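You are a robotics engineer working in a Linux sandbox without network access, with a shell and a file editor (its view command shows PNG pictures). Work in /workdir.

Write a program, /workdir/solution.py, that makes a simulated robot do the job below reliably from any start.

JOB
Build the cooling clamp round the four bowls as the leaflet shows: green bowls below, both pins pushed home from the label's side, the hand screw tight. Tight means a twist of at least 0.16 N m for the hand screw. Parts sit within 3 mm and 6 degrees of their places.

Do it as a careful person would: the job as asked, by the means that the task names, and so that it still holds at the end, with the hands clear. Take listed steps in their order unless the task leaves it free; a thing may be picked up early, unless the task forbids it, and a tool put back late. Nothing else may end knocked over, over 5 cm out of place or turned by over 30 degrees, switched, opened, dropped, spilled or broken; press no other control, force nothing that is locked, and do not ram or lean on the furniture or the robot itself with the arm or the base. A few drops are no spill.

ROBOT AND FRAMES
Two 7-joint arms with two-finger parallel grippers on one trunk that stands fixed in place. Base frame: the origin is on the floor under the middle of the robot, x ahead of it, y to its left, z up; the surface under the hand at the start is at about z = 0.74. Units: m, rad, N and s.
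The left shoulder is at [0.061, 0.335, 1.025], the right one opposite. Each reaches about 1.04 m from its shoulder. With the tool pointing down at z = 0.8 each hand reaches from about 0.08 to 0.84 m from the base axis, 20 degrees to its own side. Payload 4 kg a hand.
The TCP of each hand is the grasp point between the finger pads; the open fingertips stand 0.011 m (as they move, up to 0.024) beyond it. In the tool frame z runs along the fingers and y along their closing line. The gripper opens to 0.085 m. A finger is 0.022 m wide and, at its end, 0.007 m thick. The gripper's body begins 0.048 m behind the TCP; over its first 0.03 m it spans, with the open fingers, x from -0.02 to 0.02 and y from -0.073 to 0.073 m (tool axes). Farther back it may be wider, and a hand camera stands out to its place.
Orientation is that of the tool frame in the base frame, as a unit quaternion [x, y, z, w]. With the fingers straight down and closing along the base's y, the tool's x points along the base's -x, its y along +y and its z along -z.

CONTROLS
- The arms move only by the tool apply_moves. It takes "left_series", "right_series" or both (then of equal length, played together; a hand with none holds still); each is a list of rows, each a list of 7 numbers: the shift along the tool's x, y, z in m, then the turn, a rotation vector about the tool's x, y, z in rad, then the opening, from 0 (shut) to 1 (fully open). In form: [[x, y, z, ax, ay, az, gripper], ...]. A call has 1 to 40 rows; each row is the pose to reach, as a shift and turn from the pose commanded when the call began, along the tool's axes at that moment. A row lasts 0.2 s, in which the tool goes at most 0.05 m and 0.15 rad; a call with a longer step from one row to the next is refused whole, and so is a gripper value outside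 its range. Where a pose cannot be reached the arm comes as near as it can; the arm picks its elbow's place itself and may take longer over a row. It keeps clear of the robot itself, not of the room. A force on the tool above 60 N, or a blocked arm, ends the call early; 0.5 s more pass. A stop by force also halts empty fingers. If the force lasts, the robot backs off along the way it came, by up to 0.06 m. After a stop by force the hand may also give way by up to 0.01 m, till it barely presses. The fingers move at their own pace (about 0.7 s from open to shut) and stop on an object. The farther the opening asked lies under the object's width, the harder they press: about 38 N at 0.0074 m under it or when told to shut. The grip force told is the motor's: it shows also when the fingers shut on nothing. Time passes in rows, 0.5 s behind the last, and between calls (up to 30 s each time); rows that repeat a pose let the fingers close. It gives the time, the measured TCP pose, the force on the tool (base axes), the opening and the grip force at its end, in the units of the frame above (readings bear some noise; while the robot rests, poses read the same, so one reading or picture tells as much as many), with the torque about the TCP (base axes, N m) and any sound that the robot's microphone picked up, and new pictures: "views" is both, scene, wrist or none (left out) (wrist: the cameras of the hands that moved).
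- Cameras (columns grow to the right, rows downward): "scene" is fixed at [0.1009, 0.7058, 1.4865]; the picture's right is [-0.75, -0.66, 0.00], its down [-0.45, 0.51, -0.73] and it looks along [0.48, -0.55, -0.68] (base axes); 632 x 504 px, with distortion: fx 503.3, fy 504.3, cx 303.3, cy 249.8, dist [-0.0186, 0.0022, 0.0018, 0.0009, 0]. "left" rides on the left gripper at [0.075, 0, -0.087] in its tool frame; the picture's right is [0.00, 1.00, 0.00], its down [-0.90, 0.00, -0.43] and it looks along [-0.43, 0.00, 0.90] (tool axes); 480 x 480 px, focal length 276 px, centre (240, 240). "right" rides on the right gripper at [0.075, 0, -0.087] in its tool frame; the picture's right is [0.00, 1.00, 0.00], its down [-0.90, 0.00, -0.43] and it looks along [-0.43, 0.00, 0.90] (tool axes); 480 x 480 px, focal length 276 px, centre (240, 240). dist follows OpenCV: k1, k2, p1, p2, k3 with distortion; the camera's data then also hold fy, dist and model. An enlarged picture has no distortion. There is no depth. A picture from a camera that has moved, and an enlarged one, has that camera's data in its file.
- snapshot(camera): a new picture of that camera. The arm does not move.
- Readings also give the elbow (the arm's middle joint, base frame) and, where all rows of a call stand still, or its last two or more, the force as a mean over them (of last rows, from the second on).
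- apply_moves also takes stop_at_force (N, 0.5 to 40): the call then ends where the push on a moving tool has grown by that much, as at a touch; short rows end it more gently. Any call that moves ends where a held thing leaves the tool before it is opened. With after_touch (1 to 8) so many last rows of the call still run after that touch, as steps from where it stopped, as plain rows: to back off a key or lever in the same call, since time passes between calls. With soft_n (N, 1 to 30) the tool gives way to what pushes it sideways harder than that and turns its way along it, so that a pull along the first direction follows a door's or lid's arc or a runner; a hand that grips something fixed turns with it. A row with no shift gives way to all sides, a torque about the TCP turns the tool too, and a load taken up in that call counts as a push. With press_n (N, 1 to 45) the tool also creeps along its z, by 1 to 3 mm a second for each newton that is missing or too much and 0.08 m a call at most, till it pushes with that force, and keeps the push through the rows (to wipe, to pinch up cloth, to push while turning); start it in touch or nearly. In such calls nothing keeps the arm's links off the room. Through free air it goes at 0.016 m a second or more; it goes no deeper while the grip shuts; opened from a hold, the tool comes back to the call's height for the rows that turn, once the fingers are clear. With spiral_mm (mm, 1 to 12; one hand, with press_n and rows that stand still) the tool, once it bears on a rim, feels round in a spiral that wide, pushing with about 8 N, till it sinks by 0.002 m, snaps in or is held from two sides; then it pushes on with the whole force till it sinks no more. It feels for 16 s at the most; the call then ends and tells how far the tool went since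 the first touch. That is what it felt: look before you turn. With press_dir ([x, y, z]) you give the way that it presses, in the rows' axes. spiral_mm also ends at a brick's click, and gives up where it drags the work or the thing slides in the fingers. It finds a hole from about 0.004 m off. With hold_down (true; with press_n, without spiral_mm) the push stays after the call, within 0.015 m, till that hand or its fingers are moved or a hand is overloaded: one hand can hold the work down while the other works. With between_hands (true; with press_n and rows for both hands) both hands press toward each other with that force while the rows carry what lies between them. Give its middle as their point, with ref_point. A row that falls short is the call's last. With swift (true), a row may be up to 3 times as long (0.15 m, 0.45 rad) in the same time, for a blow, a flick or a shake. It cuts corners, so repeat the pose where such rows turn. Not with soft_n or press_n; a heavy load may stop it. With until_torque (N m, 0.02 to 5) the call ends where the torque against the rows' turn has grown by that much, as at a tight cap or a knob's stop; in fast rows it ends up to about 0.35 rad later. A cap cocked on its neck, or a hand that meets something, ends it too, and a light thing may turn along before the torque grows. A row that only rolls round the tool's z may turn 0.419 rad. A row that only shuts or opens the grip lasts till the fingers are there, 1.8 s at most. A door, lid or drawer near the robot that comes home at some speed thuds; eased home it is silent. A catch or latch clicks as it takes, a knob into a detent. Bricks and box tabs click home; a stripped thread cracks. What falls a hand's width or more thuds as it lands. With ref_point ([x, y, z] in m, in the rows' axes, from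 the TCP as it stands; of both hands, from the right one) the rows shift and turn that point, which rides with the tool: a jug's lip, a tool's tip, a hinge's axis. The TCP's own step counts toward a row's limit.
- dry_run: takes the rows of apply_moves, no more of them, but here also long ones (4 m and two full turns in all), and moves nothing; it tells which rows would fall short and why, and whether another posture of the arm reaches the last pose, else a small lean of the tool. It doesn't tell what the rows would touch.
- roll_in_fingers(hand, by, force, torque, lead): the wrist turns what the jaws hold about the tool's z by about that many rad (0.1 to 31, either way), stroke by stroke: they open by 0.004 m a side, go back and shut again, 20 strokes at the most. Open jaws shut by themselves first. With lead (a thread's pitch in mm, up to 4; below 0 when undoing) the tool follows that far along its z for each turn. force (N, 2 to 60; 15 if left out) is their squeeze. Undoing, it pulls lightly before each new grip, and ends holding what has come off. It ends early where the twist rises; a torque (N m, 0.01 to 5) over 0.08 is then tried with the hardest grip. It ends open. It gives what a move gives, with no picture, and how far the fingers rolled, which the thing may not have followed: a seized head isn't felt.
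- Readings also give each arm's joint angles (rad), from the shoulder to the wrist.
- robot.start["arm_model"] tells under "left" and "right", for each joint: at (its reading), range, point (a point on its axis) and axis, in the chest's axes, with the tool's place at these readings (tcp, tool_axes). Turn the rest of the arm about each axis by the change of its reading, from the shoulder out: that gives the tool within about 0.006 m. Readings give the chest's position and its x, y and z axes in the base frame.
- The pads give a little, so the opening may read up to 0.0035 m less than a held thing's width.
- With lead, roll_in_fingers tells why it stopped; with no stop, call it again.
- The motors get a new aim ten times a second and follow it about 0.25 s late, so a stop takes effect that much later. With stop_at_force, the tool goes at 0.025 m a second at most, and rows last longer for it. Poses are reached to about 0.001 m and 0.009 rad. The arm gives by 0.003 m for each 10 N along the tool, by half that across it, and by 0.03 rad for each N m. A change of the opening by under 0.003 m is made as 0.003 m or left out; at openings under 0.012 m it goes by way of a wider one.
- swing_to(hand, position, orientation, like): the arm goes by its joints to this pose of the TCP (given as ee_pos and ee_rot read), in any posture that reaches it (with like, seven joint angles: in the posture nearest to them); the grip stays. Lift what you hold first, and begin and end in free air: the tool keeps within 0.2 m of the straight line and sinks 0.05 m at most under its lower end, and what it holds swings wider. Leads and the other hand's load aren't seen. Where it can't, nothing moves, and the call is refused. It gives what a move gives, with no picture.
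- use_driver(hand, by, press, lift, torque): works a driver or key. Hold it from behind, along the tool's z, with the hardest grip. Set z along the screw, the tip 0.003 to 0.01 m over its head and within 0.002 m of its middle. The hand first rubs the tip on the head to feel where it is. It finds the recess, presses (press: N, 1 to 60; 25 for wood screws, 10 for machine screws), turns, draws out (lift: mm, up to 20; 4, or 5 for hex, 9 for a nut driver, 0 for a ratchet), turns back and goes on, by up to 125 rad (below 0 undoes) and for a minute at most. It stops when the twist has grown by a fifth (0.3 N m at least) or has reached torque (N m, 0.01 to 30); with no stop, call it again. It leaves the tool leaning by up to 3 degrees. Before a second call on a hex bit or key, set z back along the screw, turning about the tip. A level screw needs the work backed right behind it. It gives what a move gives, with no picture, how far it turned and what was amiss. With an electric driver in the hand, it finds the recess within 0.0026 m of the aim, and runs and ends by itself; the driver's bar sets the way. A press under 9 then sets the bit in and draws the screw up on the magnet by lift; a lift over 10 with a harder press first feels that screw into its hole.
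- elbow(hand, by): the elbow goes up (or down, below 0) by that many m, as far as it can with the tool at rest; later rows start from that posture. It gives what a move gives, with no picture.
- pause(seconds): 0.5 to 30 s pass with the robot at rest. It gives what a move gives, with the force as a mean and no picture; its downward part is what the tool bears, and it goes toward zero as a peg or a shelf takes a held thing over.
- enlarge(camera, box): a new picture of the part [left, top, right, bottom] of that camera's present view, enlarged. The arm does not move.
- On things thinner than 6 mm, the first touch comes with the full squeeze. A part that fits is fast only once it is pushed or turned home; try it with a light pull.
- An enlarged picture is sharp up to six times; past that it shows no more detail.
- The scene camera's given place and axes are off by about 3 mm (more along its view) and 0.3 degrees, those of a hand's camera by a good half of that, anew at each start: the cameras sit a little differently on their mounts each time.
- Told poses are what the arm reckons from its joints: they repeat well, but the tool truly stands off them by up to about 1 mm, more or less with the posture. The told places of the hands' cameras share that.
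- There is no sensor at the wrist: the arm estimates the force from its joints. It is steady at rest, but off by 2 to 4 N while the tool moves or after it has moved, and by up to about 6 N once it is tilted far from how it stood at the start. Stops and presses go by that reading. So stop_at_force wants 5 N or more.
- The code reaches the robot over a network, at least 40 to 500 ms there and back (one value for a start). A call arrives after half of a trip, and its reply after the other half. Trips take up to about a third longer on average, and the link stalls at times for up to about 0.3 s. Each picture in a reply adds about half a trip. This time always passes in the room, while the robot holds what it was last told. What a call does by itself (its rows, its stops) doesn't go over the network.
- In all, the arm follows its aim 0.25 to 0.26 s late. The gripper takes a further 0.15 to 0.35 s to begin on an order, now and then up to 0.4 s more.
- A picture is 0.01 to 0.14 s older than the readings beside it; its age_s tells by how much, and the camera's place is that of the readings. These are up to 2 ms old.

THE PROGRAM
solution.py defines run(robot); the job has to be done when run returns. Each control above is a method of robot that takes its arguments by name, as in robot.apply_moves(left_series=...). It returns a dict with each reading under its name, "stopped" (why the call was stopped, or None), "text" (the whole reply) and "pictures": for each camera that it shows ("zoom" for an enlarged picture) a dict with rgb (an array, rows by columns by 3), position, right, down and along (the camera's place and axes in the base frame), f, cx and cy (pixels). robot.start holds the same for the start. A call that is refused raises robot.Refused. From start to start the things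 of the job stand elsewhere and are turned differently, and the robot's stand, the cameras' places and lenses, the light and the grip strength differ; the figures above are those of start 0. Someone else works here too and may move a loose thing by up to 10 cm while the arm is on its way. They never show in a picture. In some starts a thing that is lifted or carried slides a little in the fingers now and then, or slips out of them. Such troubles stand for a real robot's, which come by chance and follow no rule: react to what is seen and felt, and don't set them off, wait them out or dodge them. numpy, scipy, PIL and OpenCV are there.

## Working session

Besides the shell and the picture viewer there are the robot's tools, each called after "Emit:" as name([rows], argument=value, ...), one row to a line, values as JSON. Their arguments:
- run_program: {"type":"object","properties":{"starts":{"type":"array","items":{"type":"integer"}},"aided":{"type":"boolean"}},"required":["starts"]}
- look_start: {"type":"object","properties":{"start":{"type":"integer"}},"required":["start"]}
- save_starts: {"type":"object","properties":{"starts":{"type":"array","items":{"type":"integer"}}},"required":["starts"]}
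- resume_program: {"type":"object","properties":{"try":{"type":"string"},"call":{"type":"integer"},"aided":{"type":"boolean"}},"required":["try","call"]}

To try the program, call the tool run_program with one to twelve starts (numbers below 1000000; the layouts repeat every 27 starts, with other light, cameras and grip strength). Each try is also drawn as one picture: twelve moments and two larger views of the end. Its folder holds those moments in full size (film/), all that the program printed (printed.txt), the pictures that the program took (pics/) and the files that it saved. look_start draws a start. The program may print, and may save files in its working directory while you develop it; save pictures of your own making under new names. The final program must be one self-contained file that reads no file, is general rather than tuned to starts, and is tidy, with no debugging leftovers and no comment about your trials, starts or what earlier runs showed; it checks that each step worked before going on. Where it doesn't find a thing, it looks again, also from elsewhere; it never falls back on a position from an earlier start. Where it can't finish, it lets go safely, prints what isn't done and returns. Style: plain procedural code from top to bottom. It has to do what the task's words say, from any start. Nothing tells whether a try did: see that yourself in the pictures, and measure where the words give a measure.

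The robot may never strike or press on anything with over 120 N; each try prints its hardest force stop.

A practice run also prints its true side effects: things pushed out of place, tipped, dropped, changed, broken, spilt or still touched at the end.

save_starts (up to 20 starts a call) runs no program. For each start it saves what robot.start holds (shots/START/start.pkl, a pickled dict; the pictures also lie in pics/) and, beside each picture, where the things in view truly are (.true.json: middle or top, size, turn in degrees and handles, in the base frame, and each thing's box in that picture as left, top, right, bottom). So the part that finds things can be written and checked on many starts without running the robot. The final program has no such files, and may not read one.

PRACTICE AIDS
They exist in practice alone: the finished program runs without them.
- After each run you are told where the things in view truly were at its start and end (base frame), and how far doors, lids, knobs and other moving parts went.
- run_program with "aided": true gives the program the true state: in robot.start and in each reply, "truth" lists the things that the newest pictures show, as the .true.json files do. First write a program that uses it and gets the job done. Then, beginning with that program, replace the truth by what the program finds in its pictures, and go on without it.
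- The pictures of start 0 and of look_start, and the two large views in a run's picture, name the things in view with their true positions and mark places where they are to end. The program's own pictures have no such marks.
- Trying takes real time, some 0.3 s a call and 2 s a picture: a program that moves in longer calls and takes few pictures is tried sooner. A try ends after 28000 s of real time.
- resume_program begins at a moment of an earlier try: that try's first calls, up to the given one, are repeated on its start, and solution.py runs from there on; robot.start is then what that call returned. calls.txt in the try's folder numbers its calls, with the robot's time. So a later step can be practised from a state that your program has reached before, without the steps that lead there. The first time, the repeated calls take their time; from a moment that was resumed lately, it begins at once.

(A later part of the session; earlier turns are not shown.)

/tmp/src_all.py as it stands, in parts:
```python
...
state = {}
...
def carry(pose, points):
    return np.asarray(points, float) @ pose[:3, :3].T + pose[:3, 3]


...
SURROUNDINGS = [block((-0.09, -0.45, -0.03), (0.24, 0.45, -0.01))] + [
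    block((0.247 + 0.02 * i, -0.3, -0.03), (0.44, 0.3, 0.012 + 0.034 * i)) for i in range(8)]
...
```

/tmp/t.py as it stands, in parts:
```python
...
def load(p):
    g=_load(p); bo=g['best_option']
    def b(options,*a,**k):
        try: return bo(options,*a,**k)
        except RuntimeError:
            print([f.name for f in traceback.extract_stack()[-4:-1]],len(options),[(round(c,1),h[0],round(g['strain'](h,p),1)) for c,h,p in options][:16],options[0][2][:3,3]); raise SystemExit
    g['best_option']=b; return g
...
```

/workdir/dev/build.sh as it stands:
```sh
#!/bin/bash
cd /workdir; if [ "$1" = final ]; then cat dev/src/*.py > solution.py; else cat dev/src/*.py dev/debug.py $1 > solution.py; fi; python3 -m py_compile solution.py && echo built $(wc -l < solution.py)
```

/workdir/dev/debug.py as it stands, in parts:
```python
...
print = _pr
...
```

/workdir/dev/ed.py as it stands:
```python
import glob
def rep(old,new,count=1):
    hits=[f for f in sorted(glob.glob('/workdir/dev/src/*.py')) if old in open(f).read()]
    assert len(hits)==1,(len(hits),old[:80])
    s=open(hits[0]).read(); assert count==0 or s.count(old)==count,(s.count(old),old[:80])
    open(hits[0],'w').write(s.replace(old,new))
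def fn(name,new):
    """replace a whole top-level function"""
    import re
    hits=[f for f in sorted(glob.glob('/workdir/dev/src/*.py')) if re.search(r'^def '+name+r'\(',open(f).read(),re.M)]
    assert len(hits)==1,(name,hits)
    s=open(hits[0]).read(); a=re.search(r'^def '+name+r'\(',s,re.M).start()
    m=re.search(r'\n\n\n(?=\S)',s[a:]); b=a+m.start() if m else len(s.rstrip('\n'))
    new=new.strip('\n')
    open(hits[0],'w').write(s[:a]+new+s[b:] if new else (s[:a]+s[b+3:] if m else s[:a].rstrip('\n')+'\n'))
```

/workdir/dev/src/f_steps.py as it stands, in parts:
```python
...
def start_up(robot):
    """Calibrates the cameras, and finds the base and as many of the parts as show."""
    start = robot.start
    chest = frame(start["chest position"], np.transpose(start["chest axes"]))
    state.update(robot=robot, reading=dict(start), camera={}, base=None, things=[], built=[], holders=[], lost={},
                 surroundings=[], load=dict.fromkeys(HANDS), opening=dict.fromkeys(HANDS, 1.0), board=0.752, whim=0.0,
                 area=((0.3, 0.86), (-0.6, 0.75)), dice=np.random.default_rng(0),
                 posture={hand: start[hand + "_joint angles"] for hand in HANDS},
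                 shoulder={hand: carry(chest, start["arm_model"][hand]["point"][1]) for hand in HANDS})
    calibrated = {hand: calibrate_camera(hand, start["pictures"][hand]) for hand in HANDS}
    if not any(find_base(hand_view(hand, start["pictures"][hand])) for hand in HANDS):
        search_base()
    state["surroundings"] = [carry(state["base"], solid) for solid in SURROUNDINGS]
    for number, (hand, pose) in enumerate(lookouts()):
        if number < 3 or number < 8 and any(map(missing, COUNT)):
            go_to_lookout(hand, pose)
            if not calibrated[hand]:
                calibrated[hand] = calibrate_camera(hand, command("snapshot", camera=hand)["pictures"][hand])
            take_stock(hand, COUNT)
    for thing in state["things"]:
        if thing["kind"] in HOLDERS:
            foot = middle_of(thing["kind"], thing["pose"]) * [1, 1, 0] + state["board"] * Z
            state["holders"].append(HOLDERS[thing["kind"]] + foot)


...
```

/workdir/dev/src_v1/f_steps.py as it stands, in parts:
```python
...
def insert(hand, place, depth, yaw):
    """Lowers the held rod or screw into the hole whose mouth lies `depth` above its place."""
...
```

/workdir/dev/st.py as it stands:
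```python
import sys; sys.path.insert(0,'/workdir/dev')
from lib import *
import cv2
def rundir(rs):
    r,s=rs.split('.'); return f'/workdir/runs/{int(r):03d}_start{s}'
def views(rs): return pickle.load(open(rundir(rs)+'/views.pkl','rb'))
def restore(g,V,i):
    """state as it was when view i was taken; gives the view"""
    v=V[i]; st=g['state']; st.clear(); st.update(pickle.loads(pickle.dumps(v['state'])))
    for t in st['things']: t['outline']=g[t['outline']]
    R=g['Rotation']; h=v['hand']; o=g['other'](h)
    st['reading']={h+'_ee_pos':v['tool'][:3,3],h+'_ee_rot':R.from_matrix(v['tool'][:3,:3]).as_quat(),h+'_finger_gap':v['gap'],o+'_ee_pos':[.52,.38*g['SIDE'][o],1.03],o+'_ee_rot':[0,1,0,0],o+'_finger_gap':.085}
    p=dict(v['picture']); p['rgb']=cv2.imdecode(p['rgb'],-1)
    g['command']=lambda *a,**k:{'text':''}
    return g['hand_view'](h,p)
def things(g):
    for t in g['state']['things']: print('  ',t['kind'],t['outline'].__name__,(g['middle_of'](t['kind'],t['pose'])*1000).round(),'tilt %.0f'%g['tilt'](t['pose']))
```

```bash
cd /workdir; cat dev/mock.py; dev/build.sh final; time python3 dev/mock.py 0 14 17 8 2>&1 | tail -30
```

```text
"""kinematic mock: exercises the code paths without the simulator"""
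import sys; sys.path.insert(0,'/workdir/dev')
from lib import *
import collections
def go(s,pslip,verbose=False):
    g=load(None); R=g['Rotation']; frame,turn,X,Y,Z=[g[k] for k in('frame','turn','X','Y','Z')]; st=g['state']; rng=np.random.default_rng(s)
    S=pickle.load(open(f'/workdir/shots/{s}/start.pkl','rb'))
    T={}
    for h in('scene','left','right'):
        for t in json.load(open(f'/workdir/shots/{s}/pics/000_{h}.true.json'))['things']: T[(t['name'],tuple(t['centre']))]=t
    y0=[t['centre'][1] for t in T.values() if t['name']=='clamp base'][0]
    W=[['rod',frame((.735,y0-.175-.055*i,.752))] for i in range(4)]+[['pin',frame((.503,y0-.185-.065*i,.767),turn(Y,-90))] for i in range(2)]
    W+=[['screw',frame((.505,y0-.33,.798))],['former',frame((.625,y0-.25,.808))],['yoke',frame((.71,y0,.766))]]
    W+=[[t['name'].replace('foil ',''),frame(np.add(t['centre'],(0,0,.0155)))] for t in T.values() if 'bowl' in t['name']]
    base=frame((.545,y0,.762)); mid=g['middle_of']
    class Rb:
        class Refused(Exception): pass
        start=S
        def __init__(s): s.P={h:frame(S[h+'_ee_pos'],R.from_quat(S[h+'_ee_rot']).as_matrix()) for h in('left','right')}; s.gap={'left':.085,'right':.085}; s.held={}; s.n=collections.Counter(); s.t=0
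        def rep(s,**k):
            r={'stopped':None,'text':'',**k}
            for h,P in s.P.items(): r.update({h+'_ee_pos':P[:3,3].tolist(),h+'_ee_rot':R.from_matrix(P[:3,:3]).as_quat(),h+'_finger_gap':s.gap[h],h+'_ft_force':[0,0,0],h+'_joint angles':[0,0,0,0,0,1.4+2*(P[2,2]>-.72)*-1,0]})
            return r
        def apply_moves(s,**a):
            s.n['move']+=1
            for h in s.P:
                rows=a.get(h+'_series')
                if not rows: continue
                assert len(rows)<=40; A=np.array(rows); s.t+=.2*len(rows)+.6; d=np.diff(np.vstack([np.zeros(7),A]),axis=0); assert np.linalg.norm(d[:,:3],axis=1).max()<.05
                q=R.from_rotvec(np.vstack([np.zeros(3),A[:,3:6]])); assert (q[:-1].inv()*q[1:]).magnitude().max()<.15
                s.P[h]=s.P[h]@frame(A[-1,:3],R.from_rotvec(A[-1,3:6]).as_matrix()); want=A[-1,6]*.085
                if h in s.held:
                    w,rel=s.held[h]; w[1]=s.P[h]@rel
                    if w[0]=='former' and abs(w[1][0,3]-.545)<.01: w[1][2,3]=max(w[1][2,3],.836)
                    if w[0]=='pin' and g['in_tenon'](w[1]): w[1][0,3]=min(w[1][0,3],.529)
                    if want>s.gap[h]: del s.held[h]; s.gap[h]=want
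                    elif len(rows)>8 and 'stop_at_force' not in a and rng.random()<pslip:
                        del s.held[h]; s.gap[h]=0; p=w[1][:3,3]*[1,1,0]+[*rng.normal(0,.03,2),0]; f=.752
                        if abs(p[0]-.545)<.12 and abs(p[1]-y0)<.15: p[0]=.545+.15*rng.choice([-1,1])
                        z,ax={'rod':(.005,turn(Y,-90)),'pin':(.0065,turn(Y,-86)),'screw':(.022,turn(Y,-63)),'former':(.056,np.eye(3)),'yoke':(.014,np.eye(3))}.get(w[0],(.0325,np.eye(3)))
                        w[1]=frame(p+(f+z)*Z,turn(Z,rng.uniform(0,360))@ax)
                        if verbose: print('  drop',w[0],w[1][:3,3])
                elif want==0 and s.gap[h]>0.02:
                    tip=g['carry'](s.P[h],.015*Z); w=min(W,key=lambda w:min(np.linalg.norm(np.vstack(g['solids_of'](w[0],w[1]))-tip,axis=1))+.3*np.linalg.norm(mid(*w)-tip))
                    L=st['load'][g['other'](h)]
                    s.gap[h]=.032 if L else np.mean(g['GAPS'][w[0]][1:])
                    if not L: s.held[h]=(w,np.linalg.inv(s.P[h])@w[1])
                elif want>0: s.gap[h]=want
            return s.rep()
        def dry_run(s,**a): s.n['dry']+=1; return s.rep()
        def swing_to(s,hand,position,orientation,like):
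            s.P[hand]=frame(position,R.from_quat(orientation).as_matrix()); s.n['swing']+=1; return s.rep()
        def roll_in_fingers(s,**a):
            [w for w in W if w[0]=='screw'][0][1]=base@frame(.116*Z); return s.rep(stopped='torque asked for')
        def pic(s,h):
            s.n['pic']+=1; c=st['camera'][h]; A=c['axes']@s.P[h][:3,:3].T
            return {**S['pictures'][h],'right':A[0],'down':A[1],'along':A[2]}
        def snapshot(s,camera): return s.rep(pictures={camera:s.pic(camera)})
        def enlarge(s,camera,box): return s.rep(pictures={'zoom':s.pic(camera)})
    def fit_part(views,kind,pose,ways,outline=None):
        if kind=='base': return base,1.
        assert np.isfinite(ways).all()
        c=[w for w in W if w[0]==kind]; w=min(c,key=lambda w:np.linalg.norm(mid(*w)-mid(kind,pose))-(w[1][2,3]*('bowl' in kind)))
        d=mid(*w)-mid(kind,pose); P=w[1].copy()
        if 'bowl' in kind and g['flat'](P[:3,3]-base[:3,3])<.01 and not st['load']['left']: P[2,3]=pose[2,3]
        return P,1.*(g['flat'](d)<.02)
    def scan(view,kind,outline,rests):
        if kind=='base': return [(1,base)]
        g['_scan'](view,kind,outline,rests[:1])
        return [(1,w[1]) for w in W if w[0]==kind and (abs(w[1][2,2]-rests[0][2,2])<.2) and g['in_sight'](view,{'pose':w[1],'outline':outline})>.8]
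    g['_scan']=g['scan']; g['fit_part']=fit_part; g['scan']=scan
    r=Rb(); out=[]; g['print']=lambda *a: (out.append(' '.join(map(str,a))), verbose and print(*a))
    g['run'](r); print(s,dict(r.n),'t%.0f'%r.t,[o[:60] for o in out if 'slipped' not in o][:6],'slips',sum('slipped' in o for o in out))
if __name__=='__main__':
    for s in sys.argv[2:]: go(int(s),float(sys.argv[1]),len(sys.argv)==3)
built 1770
14 {'move': 117, 'pic': 86, 'dry': 14} t337 ['Not done: bowl 1, bowl 2, bowl 3, bowl 4, former, yoke, pin '] slips 0
17 {'move': 114, 'pic': 86, 'dry': 14} t322 ['Not done: bowl 1, bowl 2, bowl 3, bowl 4, former, yoke, pin '] slips 0
8 {'move': 111, 'pic': 82, 'dry': 12} t307 ['Not done: bowl 1, bowl 2, bowl 3, bowl 4, former, yoke, pin '] slips 0
real	1m10.668s
user	1m14.272s
sys	0m0.884s
```

```bash
cd /workdir; python3 - <<'EOF'
s=open('dev/mock.py').read()
s=s.replace("elif want==0 and s.gap[h]>0.02:","elif want==0 and s.gap[h]>0.02 and not A[:,:6].any():")
s=s.replace("                elif want>0: s.gap[h]=want\n","""                else: s.gap[h]=want
                tip=g['carry'](s.P[h],.0235*Z)
                for w in W:
                    if w[0]=='pin' and h=='right' and s.gap[h]<.003 and g['in_tenon'](w[1]) and np.abs(tip-w[1][:3,3])[1:].max()<.01: w[1][0,3]=min(max(w[1][0,3],tip[0]+.0285),.529)
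""")
s=s.replace("g['_scan']=g['scan'];","g['has_body']=lambda *a:True; g['_scan']=g['scan'];")
open('dev/mock.py','w').write(s)
EOF
time python3 dev/mock.py 0 14 8 2>&1 | tail -30 & time python3 dev/mock.py 0.04 17 3 2>&1 | tail; wait
```

```text
14 {'move': 266, 'pic': 151, 'dry': 43, 'swing': 4} t666 ['The clamp is built and the hand screw is tight.'] slips 0
8 {'move': 269, 'pic': 151, 'dry': 43, 'swing': 4} t680 ['The clamp is built and the hand screw is tight.'] slips 0
17 {'move': 290, 'pic': 163, 'dry': 51, 'swing': 5} t731 ['The clamp is built and the hand screw is tight.'] slips 2
3 {'move': 268, 'pic': 151, 'dry': 43, 'swing': 4} t678 ['The clamp is built and the hand screw is tight.'] slips 0
real	0m59.462s
user	0m58.248s
sys	0m0.426s

real	1m2.979s
user	2m0.875s
sys	0m0.650s
```

```bash
cd /workdir; grep "PRINT" runs/021_start14/log.txt | cut -c1-120 | head -4; grep "PRINT" runs/021_start17/log.txt | cut -c1-120 | head; cat > /tmp/t4.py <<'EOF'
import sys,time; sys.path.insert(0,'/workdir/dev')
from st import *
g=load(None); carry=g['carry']; st=g['state']
V=views('21.14'); i=len(V)-1
v=restore(g,V,i); things(g)
base0=V[5]['state']['base']
st['surroundings']=[carry(base0,s) for s in g['SURROUNDINGS']]
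g['park']=lambda *a:None
th=[t for t in st['things'] if t['kind']=='yoke'][0]; print(th['pose'])
h,p,ok=g['plan_grasp'](th,g['HANDS']); print(h,ok,p[:3,3],g['lean_and_yaw'](h,p))
V=views('21.17')
for i,r in enumerate(V):
    if r['who'].startswith('look<take_stock') :
        v=restore(g,V,i); st['surroundings']=[carry(V[5]['state']['base'],s) for s in g['SURROUNDINGS']]
        st['things']=[t for t in st['things'] if t['kind']!='former']
        T=[t for t in r['truth'] if 'former' in t['name']]
        if not T: continue
        o,rests=g['resting_ways']('former')[0]; res=[]
        for sc,pose in g['scan'](g['behind_obstacles'](v),'former',o,rests)[:3]:
            th=g['thing_at']('former',pose); s=g['measure']([v],th,.004,.58); res.append((round(float(sc),2),round(float(s),2),g['is_new'](th),(th['pose'][:3,3]*1000).round().tolist()))
        print(i,r['who'][:30],T[0]['centre'],res)
        if i>110: break
EOF
python3 /tmp/t4.py
```

```text
302  507.6 PRINT Trying again: no hand gets at the yoke.
305  510.4 PRINT Trying again: no hand gets at the yoke.
308  513.2 PRINT Trying again: no hand gets at the yoke.
311  515.8 PRINT Trying again: no hand gets at the yoke.
290  473.9 PRINT Trying again: the fingers did not get hold of the former.
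320  530.4 PRINT Trying again: the fingers did not get hold of the former.
336  557.3 PRINT Trying again: the fingers did not get hold of the former.
351  583.0 PRINT Trying again: the fingers did not get hold of the former.
367  609.8 PRINT Trying again: the fingers did not get hold of the former.
382  636.5 PRINT Trying again: the fingers did not get hold of the former.
398  664.5 PRINT Trying again: the fingers did not get hold of the former.
414  692.3 PRINT Trying again: the fingers did not get hold of the former.
431  725.5 PRINT Trying again: the fingers did not get hold of the former.
455  764.2 PRINT Trying again: the fingers did not get hold of the former.
   pin pin_outline [ 510. -205.  765.] tilt 90
   pin pin_outline [ 510. -270.  766.] tilt 90
   screw screw_outline [ 503. -351.  777.] tilt 0
   yoke yoke_outline [738. -19. 761.] tilt 2
[[ 0.9863 -0.1632 -0.0226  0.7383]
 [ 0.1628  0.9865 -0.0201 -0.0195]
 [ 0.0256  0.0162  0.9995  0.7682]
 [ 0.      0.      0.      1.    ]]
left True [ 0.7366 -0.0109  0.7799] (array([-0.4107, -0.0922,  0.    ]), np.float64(99.05940820887332))
1 look<take_stock<start_up<run<r [0.756, -0.303, 0.78] [(0.52, 0.67, True, [624.0, -523.0, 808.0]), (0.42, 0.0, True, [716.0, -188.0, 808.0]), (0.42, 0.0, True, [736.0, 18.0, 808.0])]
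10 look<take_stock<start_up<run<r [0.756, -0.303, 0.78] [(0.61, 0.0, True, [692.0, 322.0, 808.0]), (0.57, 0.0, True, [546.0, 486.0, 808.0]), (0.46, 0.0, False, [812.0, 244.0, 808.0])]
16 look<take_stock<start_up<run<r [0.756, -0.303, 0.78] [(0.7, 0.0, True, [540.0, 508.0, 808.0]), (0.57, 0.0, True, [516.0, 520.0, 808.0]), (0.52, 0.0, True, [712.0, 356.0, 808.0])]
18 look<take_stock<search<build_i [0.756, -0.303, 0.78] [(0.82, 0.88, True, [755.0, -302.0, 808.0]), (0.51, 0.0, True, [722.0, -126.0, 808.0]), (0.51, 0.0, True, [752.0, -280.0, 808.0])]
27 look<take_stock<search<build_i [0.756, -0.303, 0.78] [(0.52, 0.59, True, [624.0, -524.0, 808.0]), (0.49, 0.0, True, [718.0, -192.0, 808.0]), (0.45, 0.0, True, [736.0, 18.0, 808.0])]
36 look<take_stock<search<build_i [0.756, -0.303, 0.78] [(0.52, 0.0, True, [624.0, -522.0, 808.0]), (0.43, 0.0, True, [718.0, -52.0, 808.0]), (0.42, 0.0, True, [642.0, -512.0, 808.0])]
45 look<take_stock<search<build_i [0.756, -0.303, 0.78] [(0.8, 0.96, True, [755.0, -302.0, 806.0]), (0.42, 0.0, True, [640.0, -600.0, 808.0]), (0.41, 0.0, True, [718.0, -114.0, 808.0])]
54 look<take_stock<search<build_i [0.756, -0.303, 0.78] [(0.68, 0.0, True, [546.0, 500.0, 808.0]), (0.6, 0.0, True, [714.0, 336.0, 808.0]), (0.44, 0.0, False, [818.0, 250.0, 808.0])]
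64 look<take_stock<search<build_i [0.756, -0.303, 0.78] [(0.67, 0.0, True, [544.0, 534.0, 808.0]), (0.62, 0.0, True, [542.0, 512.0, 808.0]), (0.6, 0.0, True, [512.0, 532.0, 808.0])]
73 look<take_stock<search<build_i [0.756, -0.303, 0.78] [(0.64, 0.0, True, [550.0, 498.0, 808.0]), (0.56, 0.0, True, [714.0, 336.0, 808.0]), (0.47, 0.0, True, [534.0, 520.0, 808.0])]
83 look<take_stock<search<build_i [0.756, -0.303, 0.78] [(0.69, 0.0, True, [542.0, 524.0, 808.0]), (0.58, 0.0, True, [512.0, 522.0, 808.0]), (0.38, 0.0, True, [564.0, 540.0, 808.0])]
92 look<take_stock<search<build_i [0.756, -0.303, 0.78] [(0.41, 0.0, False, [816.0, 250.0, 808.0]), (0.4, 0.0, True, [722.0, 192.0, 808.0]), (0.34, 0.0, True, [664.0, 182.0, 808.0])]
94 look<take_stock<search<build_i [0.756, -0.303, 0.78] [(0.47, 0.0, True, [578.0, 146.0, 808.0]), (0.44, 0.0, True, [676.0, 128.0, 808.0]), (0.41, 0.0, False, [824.0, 250.0, 808.0])]
100 look<take_stock<search<build_i [0.756, -0.303, 0.78] [(0.48, 0.0, False, [812.0, 44.0, 808.0]), (0.46, 0.0, True, [726.0, -236.0, 808.0]), (0.44, 0.0, True, [744.0, -280.0, 808.0])]
105 look<take_stock<search<build_i [0.756, -0.303, 0.78] [(0.42, 0.0, False, [816.0, 238.0, 808.0]), (0.38, 0.0, True, [734.0, 32.0, 808.0]), (0.38, 0.0, True, [720.0, 70.0, 808.0])]
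111 look<take_stock<search<build_i [0.756, -0.303, 0.78] [(0.47, 0.0, False, [812.0, 38.0, 808.0]), (0.47, 0.67, True, [748.0, -286.0, 808.0]), (0.44, 0.0, True, [726.0, -234.0, 808.0])]
```

```bash
cd /workdir; python3 dev/views.py 21.17:1 21.17:18 21.17:111 k=0.9 cols=3
```

```text
(no output)
```

View /tmp/a.png

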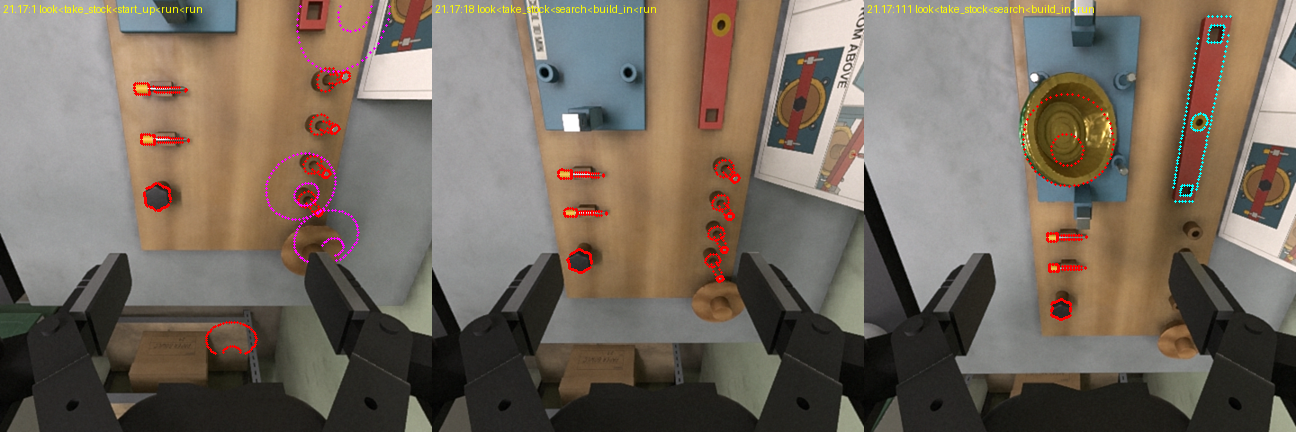

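```bash
cd /workdir; cat > /tmp/e1.py <<'EOF'
import sys; sys.path.insert(0,'/workdir/dev')
from ed import *
rep('''    state["surroundings"] = [carry(state["base"], solid) for solid in SURROUNDINGS]
''','''    state["surroundings"] = [carry(state["base"], solid) for solid in SURROUNDINGS]
    state["area"] = state["base"][:2, 3:] + [(-0.22, 0.31), (-0.55, 0.58)]
''')
EOF
python3 /tmp/e1.py; rm -rf dev/src_v4; cp -r dev/src dev/src_v4; python3 dev/inject.py '19:rod 2=.3,pin 1=.1;20:bowl 1=.2,hand screw=.2;21:former=.3,pin 2=.6;22:yoke=.3,bowl 4=.9;23:rod 1=.95,hand screw=.9;24:pin 1=.95,former=.9'
```

```text
built 1878
```

Emit:
run_program(starts=[19,20,21,22,23,24,25,26,41,44,35,31], aided=true)

```text
start 19: the program ran to its end; ended at 1066 s after 596 calls; force stops 0; side effects: none; picture: runs/024_start19/film.png
truly, at the start (base frame, m): guide rod middle [0.735, -0.095, 0.789], turned -90.0 degrees; guide rod middle [0.735, -0.15, 0.789], turned -90.0 degrees; guide rod middle [0.735, -0.205, 0.789], turned -90.0 degrees; guide rod middle [0.735, -0.26, 0.789], turned -90.0 degrees; green foil bowl middle [0.755, 0.501, 0.769], turned 59.0 degrees; green foil bowl middle [0.538, 0.297, 0.769], turned -90.0 degrees; gold foil bowl middle [0.702, 0.297, 0.769], turned -90.0 degrees; gold foil bowl middle [0.476, 0.47, 0.769], turned 125.0 degrees; wooden former middle [0.625, -0.17, 0.78], turned -90.0 degrees; yoke bar middle [0.71, 0.08, 0.759], turned -90.0 degrees; locking pin middle [0.519, -0.105, 0.767], turned -90.0 degrees; locking pin middle [0.519, -0.17, 0.767], turned -90.0 degrees; hand screw middle [0.505, -0.25, 0.777], turned 90.0 degrees; clamp base middle [0.545, 0.08, 0.815], turned -90.0 degrees; clamp parts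 board middle [0.62, 0.08, 0.759], turned -90.0 degrees; cooling clamp leaflet middle [0.896, 0.07, 0.873], turned -90.0 degrees
truly, at the end (base frame, m): guide rod middle [0.596, 0.029, 0.799], turned -80.0 degrees; guide rod middle [0.619, 0.438, 0.757], turned -176.0 degrees; guide rod middle [0.735, -0.205, 0.789], turned -90.0 degrees; guide rod middle [0.735, -0.26, 0.789], turned -90.0 degrees; green foil bowl middle [0.755, 0.501, 0.769], turned 59.0 degrees; green foil bowl middle [0.538, 0.297, 0.769], turned -90.0 degrees; gold foil bowl middle [0.702, 0.297, 0.769], turned -90.0 degrees; gold foil bowl middle [0.476, 0.47, 0.769], turned 125.0 degrees; wooden former middle [0.625, -0.17, 0.78], turned -90.0 degrees; yoke bar middle [0.71, 0.08, 0.759], turned -90.0 degrees; locking pin middle [0.519, -0.105, 0.767], turned -90.0 degrees; locking pin middle [0.519, -0.17, 0.767], turned -90.0 degrees; hand screw middle [0.505, -0.25, 0.777], turned 90.0 degrees
Trying again: the rod has slipped out of the fingers.
Trying again: the part and the base do not hold still.
Trying again: the part and the base do not hold still.
Trying again: the part and the base do not hold still.
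Trying again: the part and the base do not hold still.
Trying again: the part and the base do not hold still.
Trying again: the part and the base do not hold still.
Trying again: the part and the base do not hold still.
Trying again: the part and the base do not hold still.
Trying again: the part and the base do not hold still.
Not done: rod 2, rod 3, rod 4, bowl 1, bowl 2, bowl 3, bowl 4, former, yoke, pin 1, pin 2, hand screw, tightening the hand screw.

start 20: the program ran to its end; ended at 1164 s after 634 calls; force stops 0; side effects: none; picture: runs/024_start20/film.png
truly, at the start (base frame, m): guide rod middle [0.735, -0.095, 0.789], turned -90.0 degrees; guide rod middle [0.735, -0.15, 0.789], turned -90.0 degrees; guide rod middle [0.735, -0.205, 0.789], turned -90.0 degrees; guide rod middle [0.735, -0.26, 0.789], turned -90.0 degrees; green foil bowl middle [0.775, 0.501, 0.769], turned -16.0 degrees; green foil bowl middle [0.426, 0.328, 0.764], turned -88.0 degrees; gold foil bowl middle [0.702, 0.297, 0.769], turned -90.0 degrees; gold foil bowl middle [0.458, 0.512, 0.769], turned -36.0 degrees; wooden former middle [0.625, -0.17, 0.78], turned -90.0 degrees; yoke bar middle [0.71, 0.08, 0.759], turned -90.0 degrees; locking pin middle [0.519, -0.105, 0.767], turned -90.0 degrees; locking pin middle [0.519, -0.17, 0.767], turned -90.0 degrees; hand screw middle [0.505, -0.25, 0.777], turned 90.0 degrees; clamp base middle [0.545, 0.08, 0.815], turned -90.0 degrees; clamp parts board middle [0.62, 0.08, 0.759], turned -90.0 degrees; cooling clamp leaflet middle [0.89, 0.08, 0.873], turned -90.0 degrees
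truly, at the end (base frame, m): guide rod middle [0.596, 0.029, 0.799], turned -80.0 degrees; guide rod middle [0.596, 0.132, 0.799], turned -99.0 degrees; guide rod middle [0.493, 0.131, 0.799], turned -90.0 degrees; guide rod middle [0.493, 0.028, 0.799], turned -87.0 degrees; green foil bowl middle [0.544, 0.081, 0.783], turned -4.0 degrees; green foil bowl middle [0.543, 0.081, 0.779], turned -154.0 degrees; gold foil bowl middle [0.544, 0.081, 0.788], turned -50.0 degrees; gold foil bowl middle [0.544, 0.081, 0.792], turned 8.0 degrees; wooden former middle [0.546, 0.08, 0.808], turned -63.0 degrees; yoke bar middle [0.544, 0.08, 0.851], turned -89.0 degrees; locking pin middle [0.544, -0.022, 0.862], turned -89.0 degrees; locking pin middle [0.543, 0.182, 0.862], turned -90.0 degrees; hand screw middle [0.544, 0.08, 0.857], turned 122.0 degrees
Trying again: the green bowl has slipped out of the fingers.
Trying again: the fingers did not get hold of the former.
Trying again: the former has slipped out of the fingers.
The former is not quite in its place.
Trying again: the screw has slipped out of the fingers.
The clamp is built and the hand screw is tight.

start 21: the program ran to its end; ended at 1080 s after 568 calls; force stops 0; side effects: none; picture: runs/024_start21/film.png
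truly, at the start (base frame, m): guide rod middle [0.735, -0.095, 0.789], turned -90.0 degrees; guide rod middle [0.735, -0.15, 0.789], turned -90.0 degrees; guide rod middle [0.735, -0.205, 0.789], turned -90.0 degrees; guide rod middle [0.735, -0.26, 0.789], turned -90.0 degrees; green foil bowl middle [0.751, 0.518, 0.769], turned 5.0 degrees; green foil bowl middle [0.538, 0.297, 0.769], turned -90.0 degrees; gold foil bowl middle [0.702, 0.297, 0.769], turned -90.0 degrees; gold foil bowl middle [0.525, 0.524, 0.769], turned 72.0 degrees; wooden former middle [0.625, -0.17, 0.78], turned -90.0 degrees; yoke bar middle [0.71, 0.08, 0.759], turned -90.0 degrees; locking pin middle [0.519, -0.105, 0.767], turned -90.0 degrees; locking pin middle [0.519, -0.17, 0.767], turned -90.0 degrees; hand screw middle [0.505, -0.25, 0.777], turned 90.0 degrees; clamp base middle [0.545, 0.08, 0.815], turned -90.0 degrees; clamp parts board middle [0.62, 0.08, 0.759], turned -90.0 degrees; cooling clamp leaflet middle [0.89, 0.08, 0.873], turned -90.0 degrees
truly, at the end (base frame, m): guide rod middle [0.597, 0.03, 0.799], turned -70.0 degrees; guide rod middle [0.597, 0.134, 0.799], turned -100.0 degrees; guide rod middle [0.493, 0.133, 0.799], turned -90.0 degrees; guide rod middle [0.494, 0.03, 0.799], turned -88.0 degrees; green foil bowl middle [0.546, 0.082, 0.783], turned 43.0 degrees; green foil bowl middle [0.546, 0.082, 0.779], turned -21.0 degrees; gold foil bowl middle [0.546, 0.082, 0.787], turned -48.0 degrees; gold foil bowl middle [0.546, 0.082, 0.791], turned 108.0 degrees; wooden former middle [0.547, 0.082, 0.807], turned -92.0 degrees; yoke bar middle [0.546, 0.082, 0.851], turned -89.0 degrees; locking pin middle [0.545, -0.02, 0.862], turned -89.0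 degrees; locking pin middle [0.544, 0.184, 0.862], turned 89.0 degrees; hand screw middle [0.546, 0.082, 0.857], turned 121.0 degrees
Trying again: the former has slipped out of the fingers.
Trying again: the pin has slipped out of the fingers.
The clamp is built and the hand screw is tight.

start 22: the program ran to its end; ended at 1097 s after 552 calls; force stops 0; side effects: none; picture: runs/024_start22/film.png
truly, at the start (base frame, m): guide rod middle [0.735, -0.095, 0.789], turned -90.0 degrees; guide rod middle [0.735, -0.15, 0.789], turned -90.0 degrees; guide rod middle [0.735, -0.205, 0.789], turned -90.0 degrees; guide rod middle [0.735, -0.26, 0.789], turned -90.0 degrees; green foil bowl middle [0.79, 0.467, 0.768], turned -60.0 degrees; green foil bowl middle [0.508, 0.314, 0.769], turned 13.0 degrees; gold foil bowl middle [0.702, 0.297, 0.769], turned -90.0 degrees; gold foil bowl middle [0.487, 0.548, 0.765], turned -130.0 degrees; wooden former middle [0.625, -0.17, 0.78], turned -90.0 degrees; yoke bar middle [0.71, 0.08, 0.759], turned -90.0 degrees; locking pin middle [0.519, -0.105, 0.767], turned -90.0 degrees; locking pin middle [0.519, -0.17, 0.767], turned -90.0 degrees; hand screw middle [0.505, -0.25, 0.777], turned 90.0 degrees; clamp base middle [0.545, 0.08, 0.815], turned -90.0 degrees; clamp parts board middle [0.62, 0.08, 0.759], turned -90.0 degrees; cooling clamp leaflet middle [0.89, 0.08, 0.873], turned -90.0 degrees
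truly, at the end (base frame, m): guide rod middle [0.599, 0.033, 0.799], turned -80.0 degrees; guide rod middle [0.6, 0.136, 0.799], turned -100.0 degrees; guide rod middle [0.498, 0.138, 0.799], turned -91.0 degrees; guide rod middle [0.496, 0.035, 0.799], turned -91.0 degrees; green foil bowl middle [0.548, 0.085, 0.783], turned -46.0 degrees; green foil bowl middle [0.548, 0.085, 0.779], turned 79.0 degrees; gold foil bowl middle [0.548, 0.085, 0.787], turned -46.0 degrees; gold foil bowl middle [0.548, 0.085, 0.791], turned -16.0 degrees; wooden former middle [0.548, 0.086, 0.806], turned -90.0 degrees; yoke bar middle [0.548, 0.085, 0.851], turned -91.0 degrees; locking pin middle [0.546, -0.017, 0.862], turned -91.0 degrees; locking pin middle [0.549, 0.187, 0.862], turned -91.0 degrees; hand screw middle [0.548, 0.085, 0.857], turned 120.0 degrees
Trying again: the gold bowl has slipped out of the fingers.
Trying again: the yoke has slipped out of the fingers.
The clamp is built and the hand screw is tight.

start 23: the program ran to its end; ended at 1123 s after 572 calls; force stops 0; side effects: none; picture: runs/024_start23/film.png
truly, at the start (base frame, m): guide rod middle [0.735, -0.095, 0.789], turned -90.0 degrees; guide rod middle [0.735, -0.15, 0.789], turned -90.0 degrees; guide rod middle [0.735, -0.205, 0.789], turned -90.0 degrees; guide rod middle [0.735, -0.26, 0.789], turned -90.0 degrees; green foil bowl middle [0.702, 0.459, 0.769], turned -90.0 degrees; green foil bowl middle [0.506, 0.303, 0.769], turned -1.0 degrees; gold foil bowl middle [0.702, 0.297, 0.769], turned -90.0 degrees; gold foil bowl middle [0.49, 0.507, 0.769], turned 137.0 degrees; wooden former middle [0.625, -0.17, 0.78], turned -90.0 degrees; yoke bar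 middle [0.71, 0.08, 0.759], turned -90.0 degrees; locking pin middle [0.519, -0.105, 0.767], turned -90.0 degrees; locking pin middle [0.519, -0.17, 0.767], turned -90.0 degrees; hand screw middle [0.505, -0.25, 0.777], turned 90.0 degrees; clamp base middle [0.545, 0.08, 0.815], turned -90.0 degrees; clamp parts board middle [0.62, 0.08, 0.759], turned -90.0 degrees; cooling clamp leaflet middle [0.896, 0.174, 0.873], turned -89.0 degrees
truly, at the end (base frame, m): guide rod middle [0.621, -0.307, 0.757], turned -177.0 degrees; guide rod middle [0.735, -0.15, 0.789], turned -90.0 degrees; guide rod middle [0.735, -0.205, 0.789], turned -90.0 degrees; guide rod middle [0.735, -0.26, 0.789], turned -90.0 degrees; green foil bowl middle [0.702, 0.459, 0.769], turned -90.0 degrees; green foil bowl middle [0.506, 0.303, 0.769], turned -1.0 degrees; gold foil bowl middle [0.702, 0.297, 0.769], turned -90.0 degrees; gold foil bowl middle [0.49, 0.507, 0.769], turned 137.0 degrees; wooden former middle [0.625, -0.17, 0.78], turned -90.0 degrees; yoke bar middle [0.71, 0.08, 0.759], turned -90.0 degrees; locking pin middle [0.519, -0.105, 0.767], turned -90.0 degrees; locking pin middle [0.519, -0.17, 0.767], turned -90.0 degrees; hand screw middle [0.505, -0.25, 0.777], turned 90.0 degrees
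Trying again: the rod has slipped out of the fingers.
Trying again: the part and the base do not hold still.
Trying again: the part and the base do not hold still.
Trying again: the part and the base do not hold still.
Trying again: the part and the base do not hold still.
Trying again: the part and the base do not hold still.
Trying again: the part and the base do not hold still.
Trying again: the part and the base do not hold still.
Trying again: the part and the base do not hold still.
Not done: rod 1, rod 2, rod 3, rod 4, bowl 1, bowl 2, bowl 3, bowl 4, former, yoke, pin 1, pin 2, hand screw, tightening the hand screw.

start 24: the program ran to its end; ended at 995 s after 627 calls; force stops 0; side effects: none; picture: runs/024_start24/film.png
truly, at the start (base frame, m): guide rod middle [0.735, -0.145, 0.789], turned -90.0 degrees; guide rod middle [0.735, -0.2, 0.789], turned -90.0 degrees; guide rod middle [0.735, -0.255, 0.789], turned -90.0 degrees; guide rod middle [0.735, -0.31, 0.789], turned -90.0 degrees; green foil bowl middle [0.773, 0.467, 0.769], turned 64.0 degrees; green foil bowl middle [0.538, 0.247, 0.769], turned -90.0 degrees; gold foil bowl middle [0.702, 0.247, 0.769], turned -90.0 degrees; gold foil bowl middle [0.477, 0.451, 0.769], turned 57.0 degrees; wooden former middle [0.625, -0.22, 0.78], turned -90.0 degrees; yoke bar middle [0.71, 0.03, 0.759], turned -90.0 degrees; locking pin middle [0.519, -0.155, 0.767], turned -90.0 degrees; locking pin middle [0.519, -0.22, 0.767], turned -90.0 degrees; hand screw middle [0.505, -0.3, 0.777], turned 90.0 degrees; clamp base middle [0.545, 0.03, 0.815], turned -90.0 degrees; clamp parts board middle [0.62, 0.03, 0.759], turned -90.0 degrees; cooling clamp leaflet middle [0.892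, 0.018, 0.873], turned -90.0 degrees
truly, at the end (base frame, m): guide rod middle [0.6, -0.018, 0.799], turned -80.0 degrees; guide rod middle [0.598, 0.085, 0.799], turned -98.0 degrees; guide rod middle [0.495, 0.083, 0.799], turned -89.0 degrees; guide rod middle [0.497, -0.02, 0.799], turned -89.0 degrees; green foil bowl middle [0.549, 0.032, 0.783], turned 75.0 degrees; green foil bowl middle [0.549, 0.033, 0.779], turned -108.0 degrees; gold foil bowl middle [0.549, 0.032, 0.787], turned -46.0 degrees; gold foil bowl middle [0.549, 0.032, 0.791], turned 110.0 degrees; wooden former middle [0.548, 0.032, 0.806], turned -85.0 degrees; yoke bar middle [0.547, 0.032, 0.851], turned -89.0 degrees; locking pin middle [0.451, -0.072, 0.757], turned -93.0 degrees; locking pin middle [0.549, -0.069, 0.862], turned -88.0 degrees; hand screw middle [0.505, -0.3, 0.777], turned 90.0 degrees; relay middle [0.555, 0.775, 0.762], turned -90.0 degrees; heat knob middle [0.655, 0.78, 0.75], turned -90.0 degrees; blue wiping cloth middle [0.814, 0.721, 0.76], its own corners [[0.838, 0.76, 0.742], [0.912, 0.689, 0.743], [0.721, 0.678, 0.741], [0.749, 0.86, 0.741]], 27% lying open
Trying again: the fingers did not get hold of the former.
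Trying again: the former has slipped out of the fingers.
Trying again: the pin has slipped out of the fingers.
Not done: pin 2, hand screw, tightening the hand screw.

start 25: the program ran to its end; ended at 1196 s after 566 calls; force stops 0; side effects: none; picture: runs/024_start25/film.png
truly, at the start (base frame, m): guide rod middle [0.735, -0.095, 0.789], turned -90.0 degrees; guide rod middle [0.735, -0.15, 0.789], turned -90.0 degrees; guide rod middle [0.735, -0.205, 0.789], turned -90.0 degrees; guide rod middle [0.735, -0.26, 0.789], turned -90.0 degrees; green foil bowl middle [0.73, 0.536, 0.768], turned -171.0 degrees; green foil bowl middle [0.476, 0.301, 0.769], turned -82.0 degrees; gold foil bowl middle [0.648, 0.303, 0.769], turned 82.0 degrees; gold foil bowl middle [0.558, 0.513, 0.769], turned 97.0 degrees; wooden former middle [0.625, -0.17, 0.78], turned -90.0 degrees; yoke bar middle [0.71, 0.08, 0.759], turned -90.0 degrees; locking pin middle [0.519, -0.105, 0.767], turned -90.0 degrees; locking pin middle [0.519, -0.17, 0.767], turned -90.0 degrees; hand screw middle [0.505, -0.25, 0.777], turned 90.0 degrees; clamp base middle [0.545, 0.08, 0.815], turned -90.0 degrees; clamp parts board middle [0.62, 0.08, 0.759], turned -90.0 degrees
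truly, at the end (base frame, m): guide rod middle [0.6, 0.038, 0.799], turned -80.0 degrees; guide rod middle [0.599, 0.141, 0.799], turned -99.0 degrees; guide rod middle [0.496, 0.14, 0.799], turned -89.0 degrees; guide rod middle [0.497, 0.038, 0.799], turned -88.0 degrees; green foil bowl middle [0.549, 0.089, 0.783], turned -123.0 degrees; green foil bowl middle [0.549, 0.089, 0.779], turned -123.0 degrees; gold foil bowl middle [0.549, 0.089, 0.788], turned 125.0 degrees; gold foil bowl middle [0.549, 0.089, 0.792], turned 122.0 degrees; wooden former middle [0.549, 0.089, 0.807], turned -90.0 degrees; yoke bar middle [0.548, 0.09, 0.851], turned -89.0 degrees; locking pin middle [0.548, -0.013, 0.862], turned -89.0 degrees; locking pin middle [0.547, 0.191, 0.862], turned -90.0 degrees; hand screw middle [0.548, 0.09, 0.857], turned 121.0 degrees
Trying again: the yoke has slipped out of the fingers.
The pin is not quite in its place.
The clamp is built and the hand screw is tight.

start 26: the program ran to its end; ended at 1138 s after 522 calls; force stops 0; side effects: none; picture: runs/024_start26/film.png
truly, at the start (base frame, m): guide rod middle [0.735, 0.005, 0.789], turned -90.0 degrees; guide rod middle [0.735, -0.05, 0.789], turned -90.0 degrees; guide rod middle [0.735, -0.105, 0.789], turned -90.0 degrees; guide rod middle [0.735, -0.16, 0.789], turned -90.0 degrees; green foil bowl middle [0.643, 0.595, 0.769], turned 43.0 degrees; green foil bowl middle [0.423, 0.409, 0.763], turned -90.0 degrees; gold foil bowl middle [0.702, 0.397, 0.769], turned -90.0 degrees; gold foil bowl middle [0.445, 0.593, 0.767], turned -74.0 degrees; wooden former middle [0.625, -0.07, 0.78], turned -90.0 degrees; yoke bar middle [0.71, 0.18, 0.759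], turned -90.0 degrees; locking pin middle [0.519, -0.005, 0.767], turned -90.0 degrees; locking pin middle [0.519, -0.07, 0.767], turned -90.0 degrees; hand screw middle [0.505, -0.15, 0.777], turned 90.0 degrees; clamp base middle [0.545, 0.18, 0.815], turned -90.0 degrees; clamp parts board middle [0.62, 0.18, 0.759], turned -90.0 degrees; cooling clamp leaflet middle [0.89, 0.18, 0.873], turned -90.0 degrees
truly, at the end (base frame, m): guide rod middle [0.594, 0.13, 0.799], turned -77.0 degrees; guide rod middle [0.594, 0.234, 0.799], turned -30.0 degrees; guide rod middle [0.491, 0.233, 0.799], turned -104.0 degrees; guide rod middle [0.491, 0.13, 0.799], turned -90.0 degrees; green foil bowl middle [0.541, 0.182, 0.783], turned 85.0 degrees; green foil bowl middle [0.541, 0.182, 0.779], turned 118.0 degrees; gold foil bowl middle [0.542, 0.182, 0.787], turned -64.0 degrees; gold foil bowl middle [0.543, 0.182, 0.791], turned -154.0 degrees; wooden former middle [0.541, 0.181, 0.806], turned -94.0 degrees; yoke bar middle [0.543, 0.182, 0.851], turned -90.0 degrees; locking pin middle [0.542, 0.08, 0.862], turned -90.0 degrees; locking pin middle [0.541, 0.284, 0.862], turned -90.0 degrees; hand screw middle [0.543, 0.182, 0.857], turned 123.0 degrees
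The clamp is built and the hand screw is tight.

start 41: the program ran to its end; ended at 1080 s after 546 calls; force stops 0; side effects: none; picture: runs/024_start41/film.png
truly, at the start (base frame, m): guide rod middle [0.735, -0.195, 0.789], turned -90.0 degrees; guide rod middle [0.735, -0.25, 0.789], turned -90.0 degrees; guide rod middle [0.735, -0.305, 0.789], turned -90.0 degrees; guide rod middle [0.735, -0.36, 0.789], turned -90.0 degrees; green foil bowl middle [0.769, 0.373, 0.769], turned -111.0 degrees; green foil bowl middle [0.538, 0.197, 0.769], turned -90.0 degrees; gold foil bowl middle [0.702, 0.197, 0.769], turned -90.0 degrees; gold foil bowl middle [0.53, 0.423, 0.769], turned 15.0 degrees; wooden former middle [0.625, -0.27, 0.78], turned -90.0 degrees; yoke bar middle [0.74, -0.02, 0.759], turned 99.0 degrees; locking pin middle [0.519, -0.205, 0.767], turned -90.0 degrees; locking pin middle [0.519, -0.27, 0.767], turned -90.0 degrees; hand screw middle [0.505, -0.35, 0.777], turned 90.0 degrees; clamp base middle [0.545, -0.02, 0.815], turned -90.0 degrees; clamp parts board middle [0.62, -0.02, 0.759], turned -90.0 degrees
truly, at the end (base frame, m): guide rod middle [0.6, -0.067, 0.799], turned -79.0 degrees; guide rod middle [0.598, 0.035, 0.799], turned -99.0 degrees; guide rod middle [0.495, 0.034, 0.799], turned -89.0 degrees; guide rod middle [0.497, -0.069, 0.799], turned -89.0 degrees; green foil bowl middle [0.547, -0.018, 0.783], turned -104.0 degrees; green foil bowl middle [0.547, -0.018, 0.779], turned -110.0 degrees; gold foil bowl middle [0.547, -0.018, 0.787], turned -49.0 degrees; gold foil bowl middle [0.547, -0.018, 0.791], turned 67.0 degrees; wooden former middle [0.548, -0.017, 0.807], turned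 -88.0 degrees; yoke bar middle [0.548, -0.017, 0.851], turned 92.0 degrees; locking pin middle [0.549, -0.119, 0.862], turned -89.0 degrees; locking pin middle [0.545, 0.085, 0.862], turned -89.0 degrees; hand screw middle [0.548, -0.017, 0.857], turned 122.0 degrees
Trying again: the yoke has slipped out of the fingers.
Trying again: the pin has slipped out of the fingers.
The clamp is built and the hand screw is tight.

start 44: the program ran to its end; ended at 1248 s after 534 calls; force stops 0; side effects: none; picture: runs/024_start44/film.png
truly, at the start (base frame, m): guide rod middle [0.735, -0.045, 0.789], turned -90.0 degrees; guide rod middle [0.735, -0.1, 0.789], turned -90.0 degrees; guide rod middle [0.735, -0.155, 0.789], turned -90.0 degrees; guide rod middle [0.735, -0.21, 0.789], turned -90.0 degrees; green foil bowl middle [0.763, 0.521, 0.769], turned -3.0 degrees; green foil bowl middle [0.538, 0.347, 0.769], turned -90.0 degrees; gold foil bowl middle [0.702, 0.347, 0.769], turned -90.0 degrees; gold foil bowl middle [0.53, 0.523, 0.769], turned 160.0 degrees; wooden former middle [0.756, -0.303, 0.78], turned -139.0 degrees; yoke bar middle [0.71, 0.13, 0.759], turned -90.0 degrees; locking pin middle [0.519, -0.055, 0.767], turned -90.0 degrees; locking pin middle [0.519, -0.12, 0.767], turned -90.0 degrees; hand screw middle [0.505, -0.2, 0.777], turned 90.0 degrees; clamp base middle [0.545, 0.13, 0.815], turned -90.0 degrees; clamp parts board middle [0.62, 0.13, 0.759], turned -90.0 degrees
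truly, at the end (base frame, m): guide rod middle [0.596, 0.082, 0.799], turned -79.0 degrees; guide rod middle [0.596, 0.185, 0.799], turned -99.0 degrees; guide rod middle [0.492, 0.183, 0.799], turned -77.0 degrees; guide rod middle [0.494, 0.081, 0.799], turned -89.0 degrees; green foil bowl middle [0.544, 0.132, 0.783], turned 29.0 degrees; green foil bowl middle [0.544, 0.132, 0.779], turned -32.0 degrees; gold foil bowl middle [0.544, 0.132, 0.787], turned -58.0 degrees; gold foil bowl middle [0.544, 0.132, 0.791], turned -153.0 degrees; wooden former middle [0.545, 0.132, 0.806], turned -136.0 degrees; yoke bar middle [0.545, 0.133, 0.851], turned -89.0 degrees; locking pin middle [0.545, 0.031, 0.862], turned -89.0 degrees; locking pin middle [0.543, 0.235, 0.862], turned -90.0 degrees; hand screw middle [0.545, 0.133, 0.857], turned 121.0 degrees
Trying again: the yoke has slipped out of the fingers.
The clamp is built and the hand screw is tight.

start 35: the program ran to its end; ended at 1042 s after 500 calls; force stops 0; side effects: none; picture: runs/024_start35/film.png
truly, at the start (base frame, m): guide rod middle [0.735, 0.005, 0.789], turned -90.0 degrees; guide rod middle [0.735, -0.05, 0.789], turned -90.0 degrees; guide rod middle [0.735, -0.105, 0.789], turned -90.0 degrees; guide rod middle [0.735, -0.16, 0.789], turned -90.0 degrees; green foil bowl middle [0.748, 0.569, 0.769], turned -25.0 degrees; green foil bowl middle [0.446, 0.404, 0.767], turned -92.0 degrees; gold foil bowl middle [0.702, 0.397, 0.769], turned -90.0 degrees; gold foil bowl middle [0.522, 0.586, 0.769], turned -58.0 degrees; wooden former middle [0.625, -0.07, 0.78], turned -90.0 degrees; yoke bar middle [0.716, 0.146, 0.759], turned -78.0 degrees; locking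 pin middle [0.519, -0.005, 0.767], turned -90.0 degrees; locking pin middle [0.519, -0.07, 0.767], turned -90.0 degrees; hand screw middle [0.505, -0.15, 0.777], turned 90.0 degrees; clamp base middle [0.545, 0.18, 0.815], turned -90.0 degrees; clamp parts board middle [0.62, 0.18, 0.759], turned -90.0 degrees
truly, at the end (base frame, m): guide rod middle [0.595, 0.132, 0.799], turned -88.0 degrees; guide rod middle [0.594, 0.235, 0.799], turned -29.0 degrees; guide rod middle [0.491, 0.234, 0.799], turned -89.0 degrees; guide rod middle [0.492, 0.131, 0.799], turned -89.0 degrees; green foil bowl middle [0.542, 0.183, 0.783], turned -32.0 degrees; green foil bowl middle [0.542, 0.184, 0.779], turned 118.0 degrees; gold foil bowl middle [0.543, 0.183, 0.787], turned -61.0 degrees; gold foil bowl middle [0.543, 0.182, 0.791], turned -31.0 degrees; wooden former middle [0.543, 0.183, 0.806], turned -89.0 degrees; yoke bar middle [0.543, 0.183, 0.851], turned -89.0 degrees; locking pin middle [0.543, 0.081, 0.862], turned -89.0 degrees; locking pin middle [0.541, 0.285, 0.862], turned -89.0 degrees; hand screw middle [0.543, 0.183, 0.857], turned 121.0 degrees
The clamp is built and the hand screw is tight.

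start 31: the program ran to its end; ended at 1021 s after 494 calls; force stops 0; side effects: none; picture: runs/024_start31/film.png
truly, at the start (base frame, m): guide rod middle [0.735, -0.045, 0.789], turned -90.0 degrees; guide rod middle [0.735, -0.1, 0.789], turned -90.0 degrees; guide rod middle [0.735, -0.155, 0.789], turned -90.0 degrees; guide rod middle [0.735, -0.21, 0.789], turned -90.0 degrees; green foil bowl middle [0.777, 0.557, 0.769], turned 39.0 degrees; green foil bowl middle [0.538, 0.347, 0.769], turned -90.0 degrees; gold foil bowl middle [0.702, 0.347, 0.769], turned -90.0 degrees; gold foil bowl middle [0.559, 0.598, 0.765], turned 73.0 degrees; wooden former middle [0.625, -0.12, 0.78], turned -90.0 degrees; yoke bar middle [0.71, 0.13, 0.759], turned -90.0 degrees; locking pin middle [0.519, -0.055, 0.767], turned -90.0 degrees; locking pin middle [0.519, -0.12, 0.767], turned -90.0 degrees; hand screw middle [0.505, -0.2, 0.777], turned 90.0 degrees; clamp base middle [0.545, 0.13, 0.815], turned -90.0 degrees; clamp parts board middle [0.62, 0.13, 0.759], turned -90.0 degrees
truly, at the end (base frame, m): guide rod middle [0.597, 0.081, 0.799], turned -80.0 degrees; guide rod middle [0.596, 0.184, 0.799], turned -101.0 degrees; guide rod middle [0.493, 0.183, 0.799], turned -90.0 degrees; guide rod middle [0.494, 0.08, 0.799], turned -90.0 degrees; green foil bowl middle [0.545, 0.134, 0.783], turned 30.0 degrees; green foil bowl middle [0.545, 0.133, 0.779], turned -30.0 degrees; gold foil bowl middle [0.545, 0.133, 0.787], turned -61.0 degrees; gold foil bowl middle [0.545, 0.133, 0.791], turned 86.0 degrees; wooden former middle [0.546, 0.132, 0.806], turned -90.0 degrees; yoke bar middle [0.545, 0.132, 0.851], turned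 -89.0 degrees; locking pin middle [0.545, 0.03, 0.862], turned -90.0 degrees; locking pin middle [0.544, 0.234, 0.862], turned -89.0 degrees; hand screw middle [0.545, 0.132, 0.857], turned 122.0 degrees
The clamp is built and the hand screw is tight.
```

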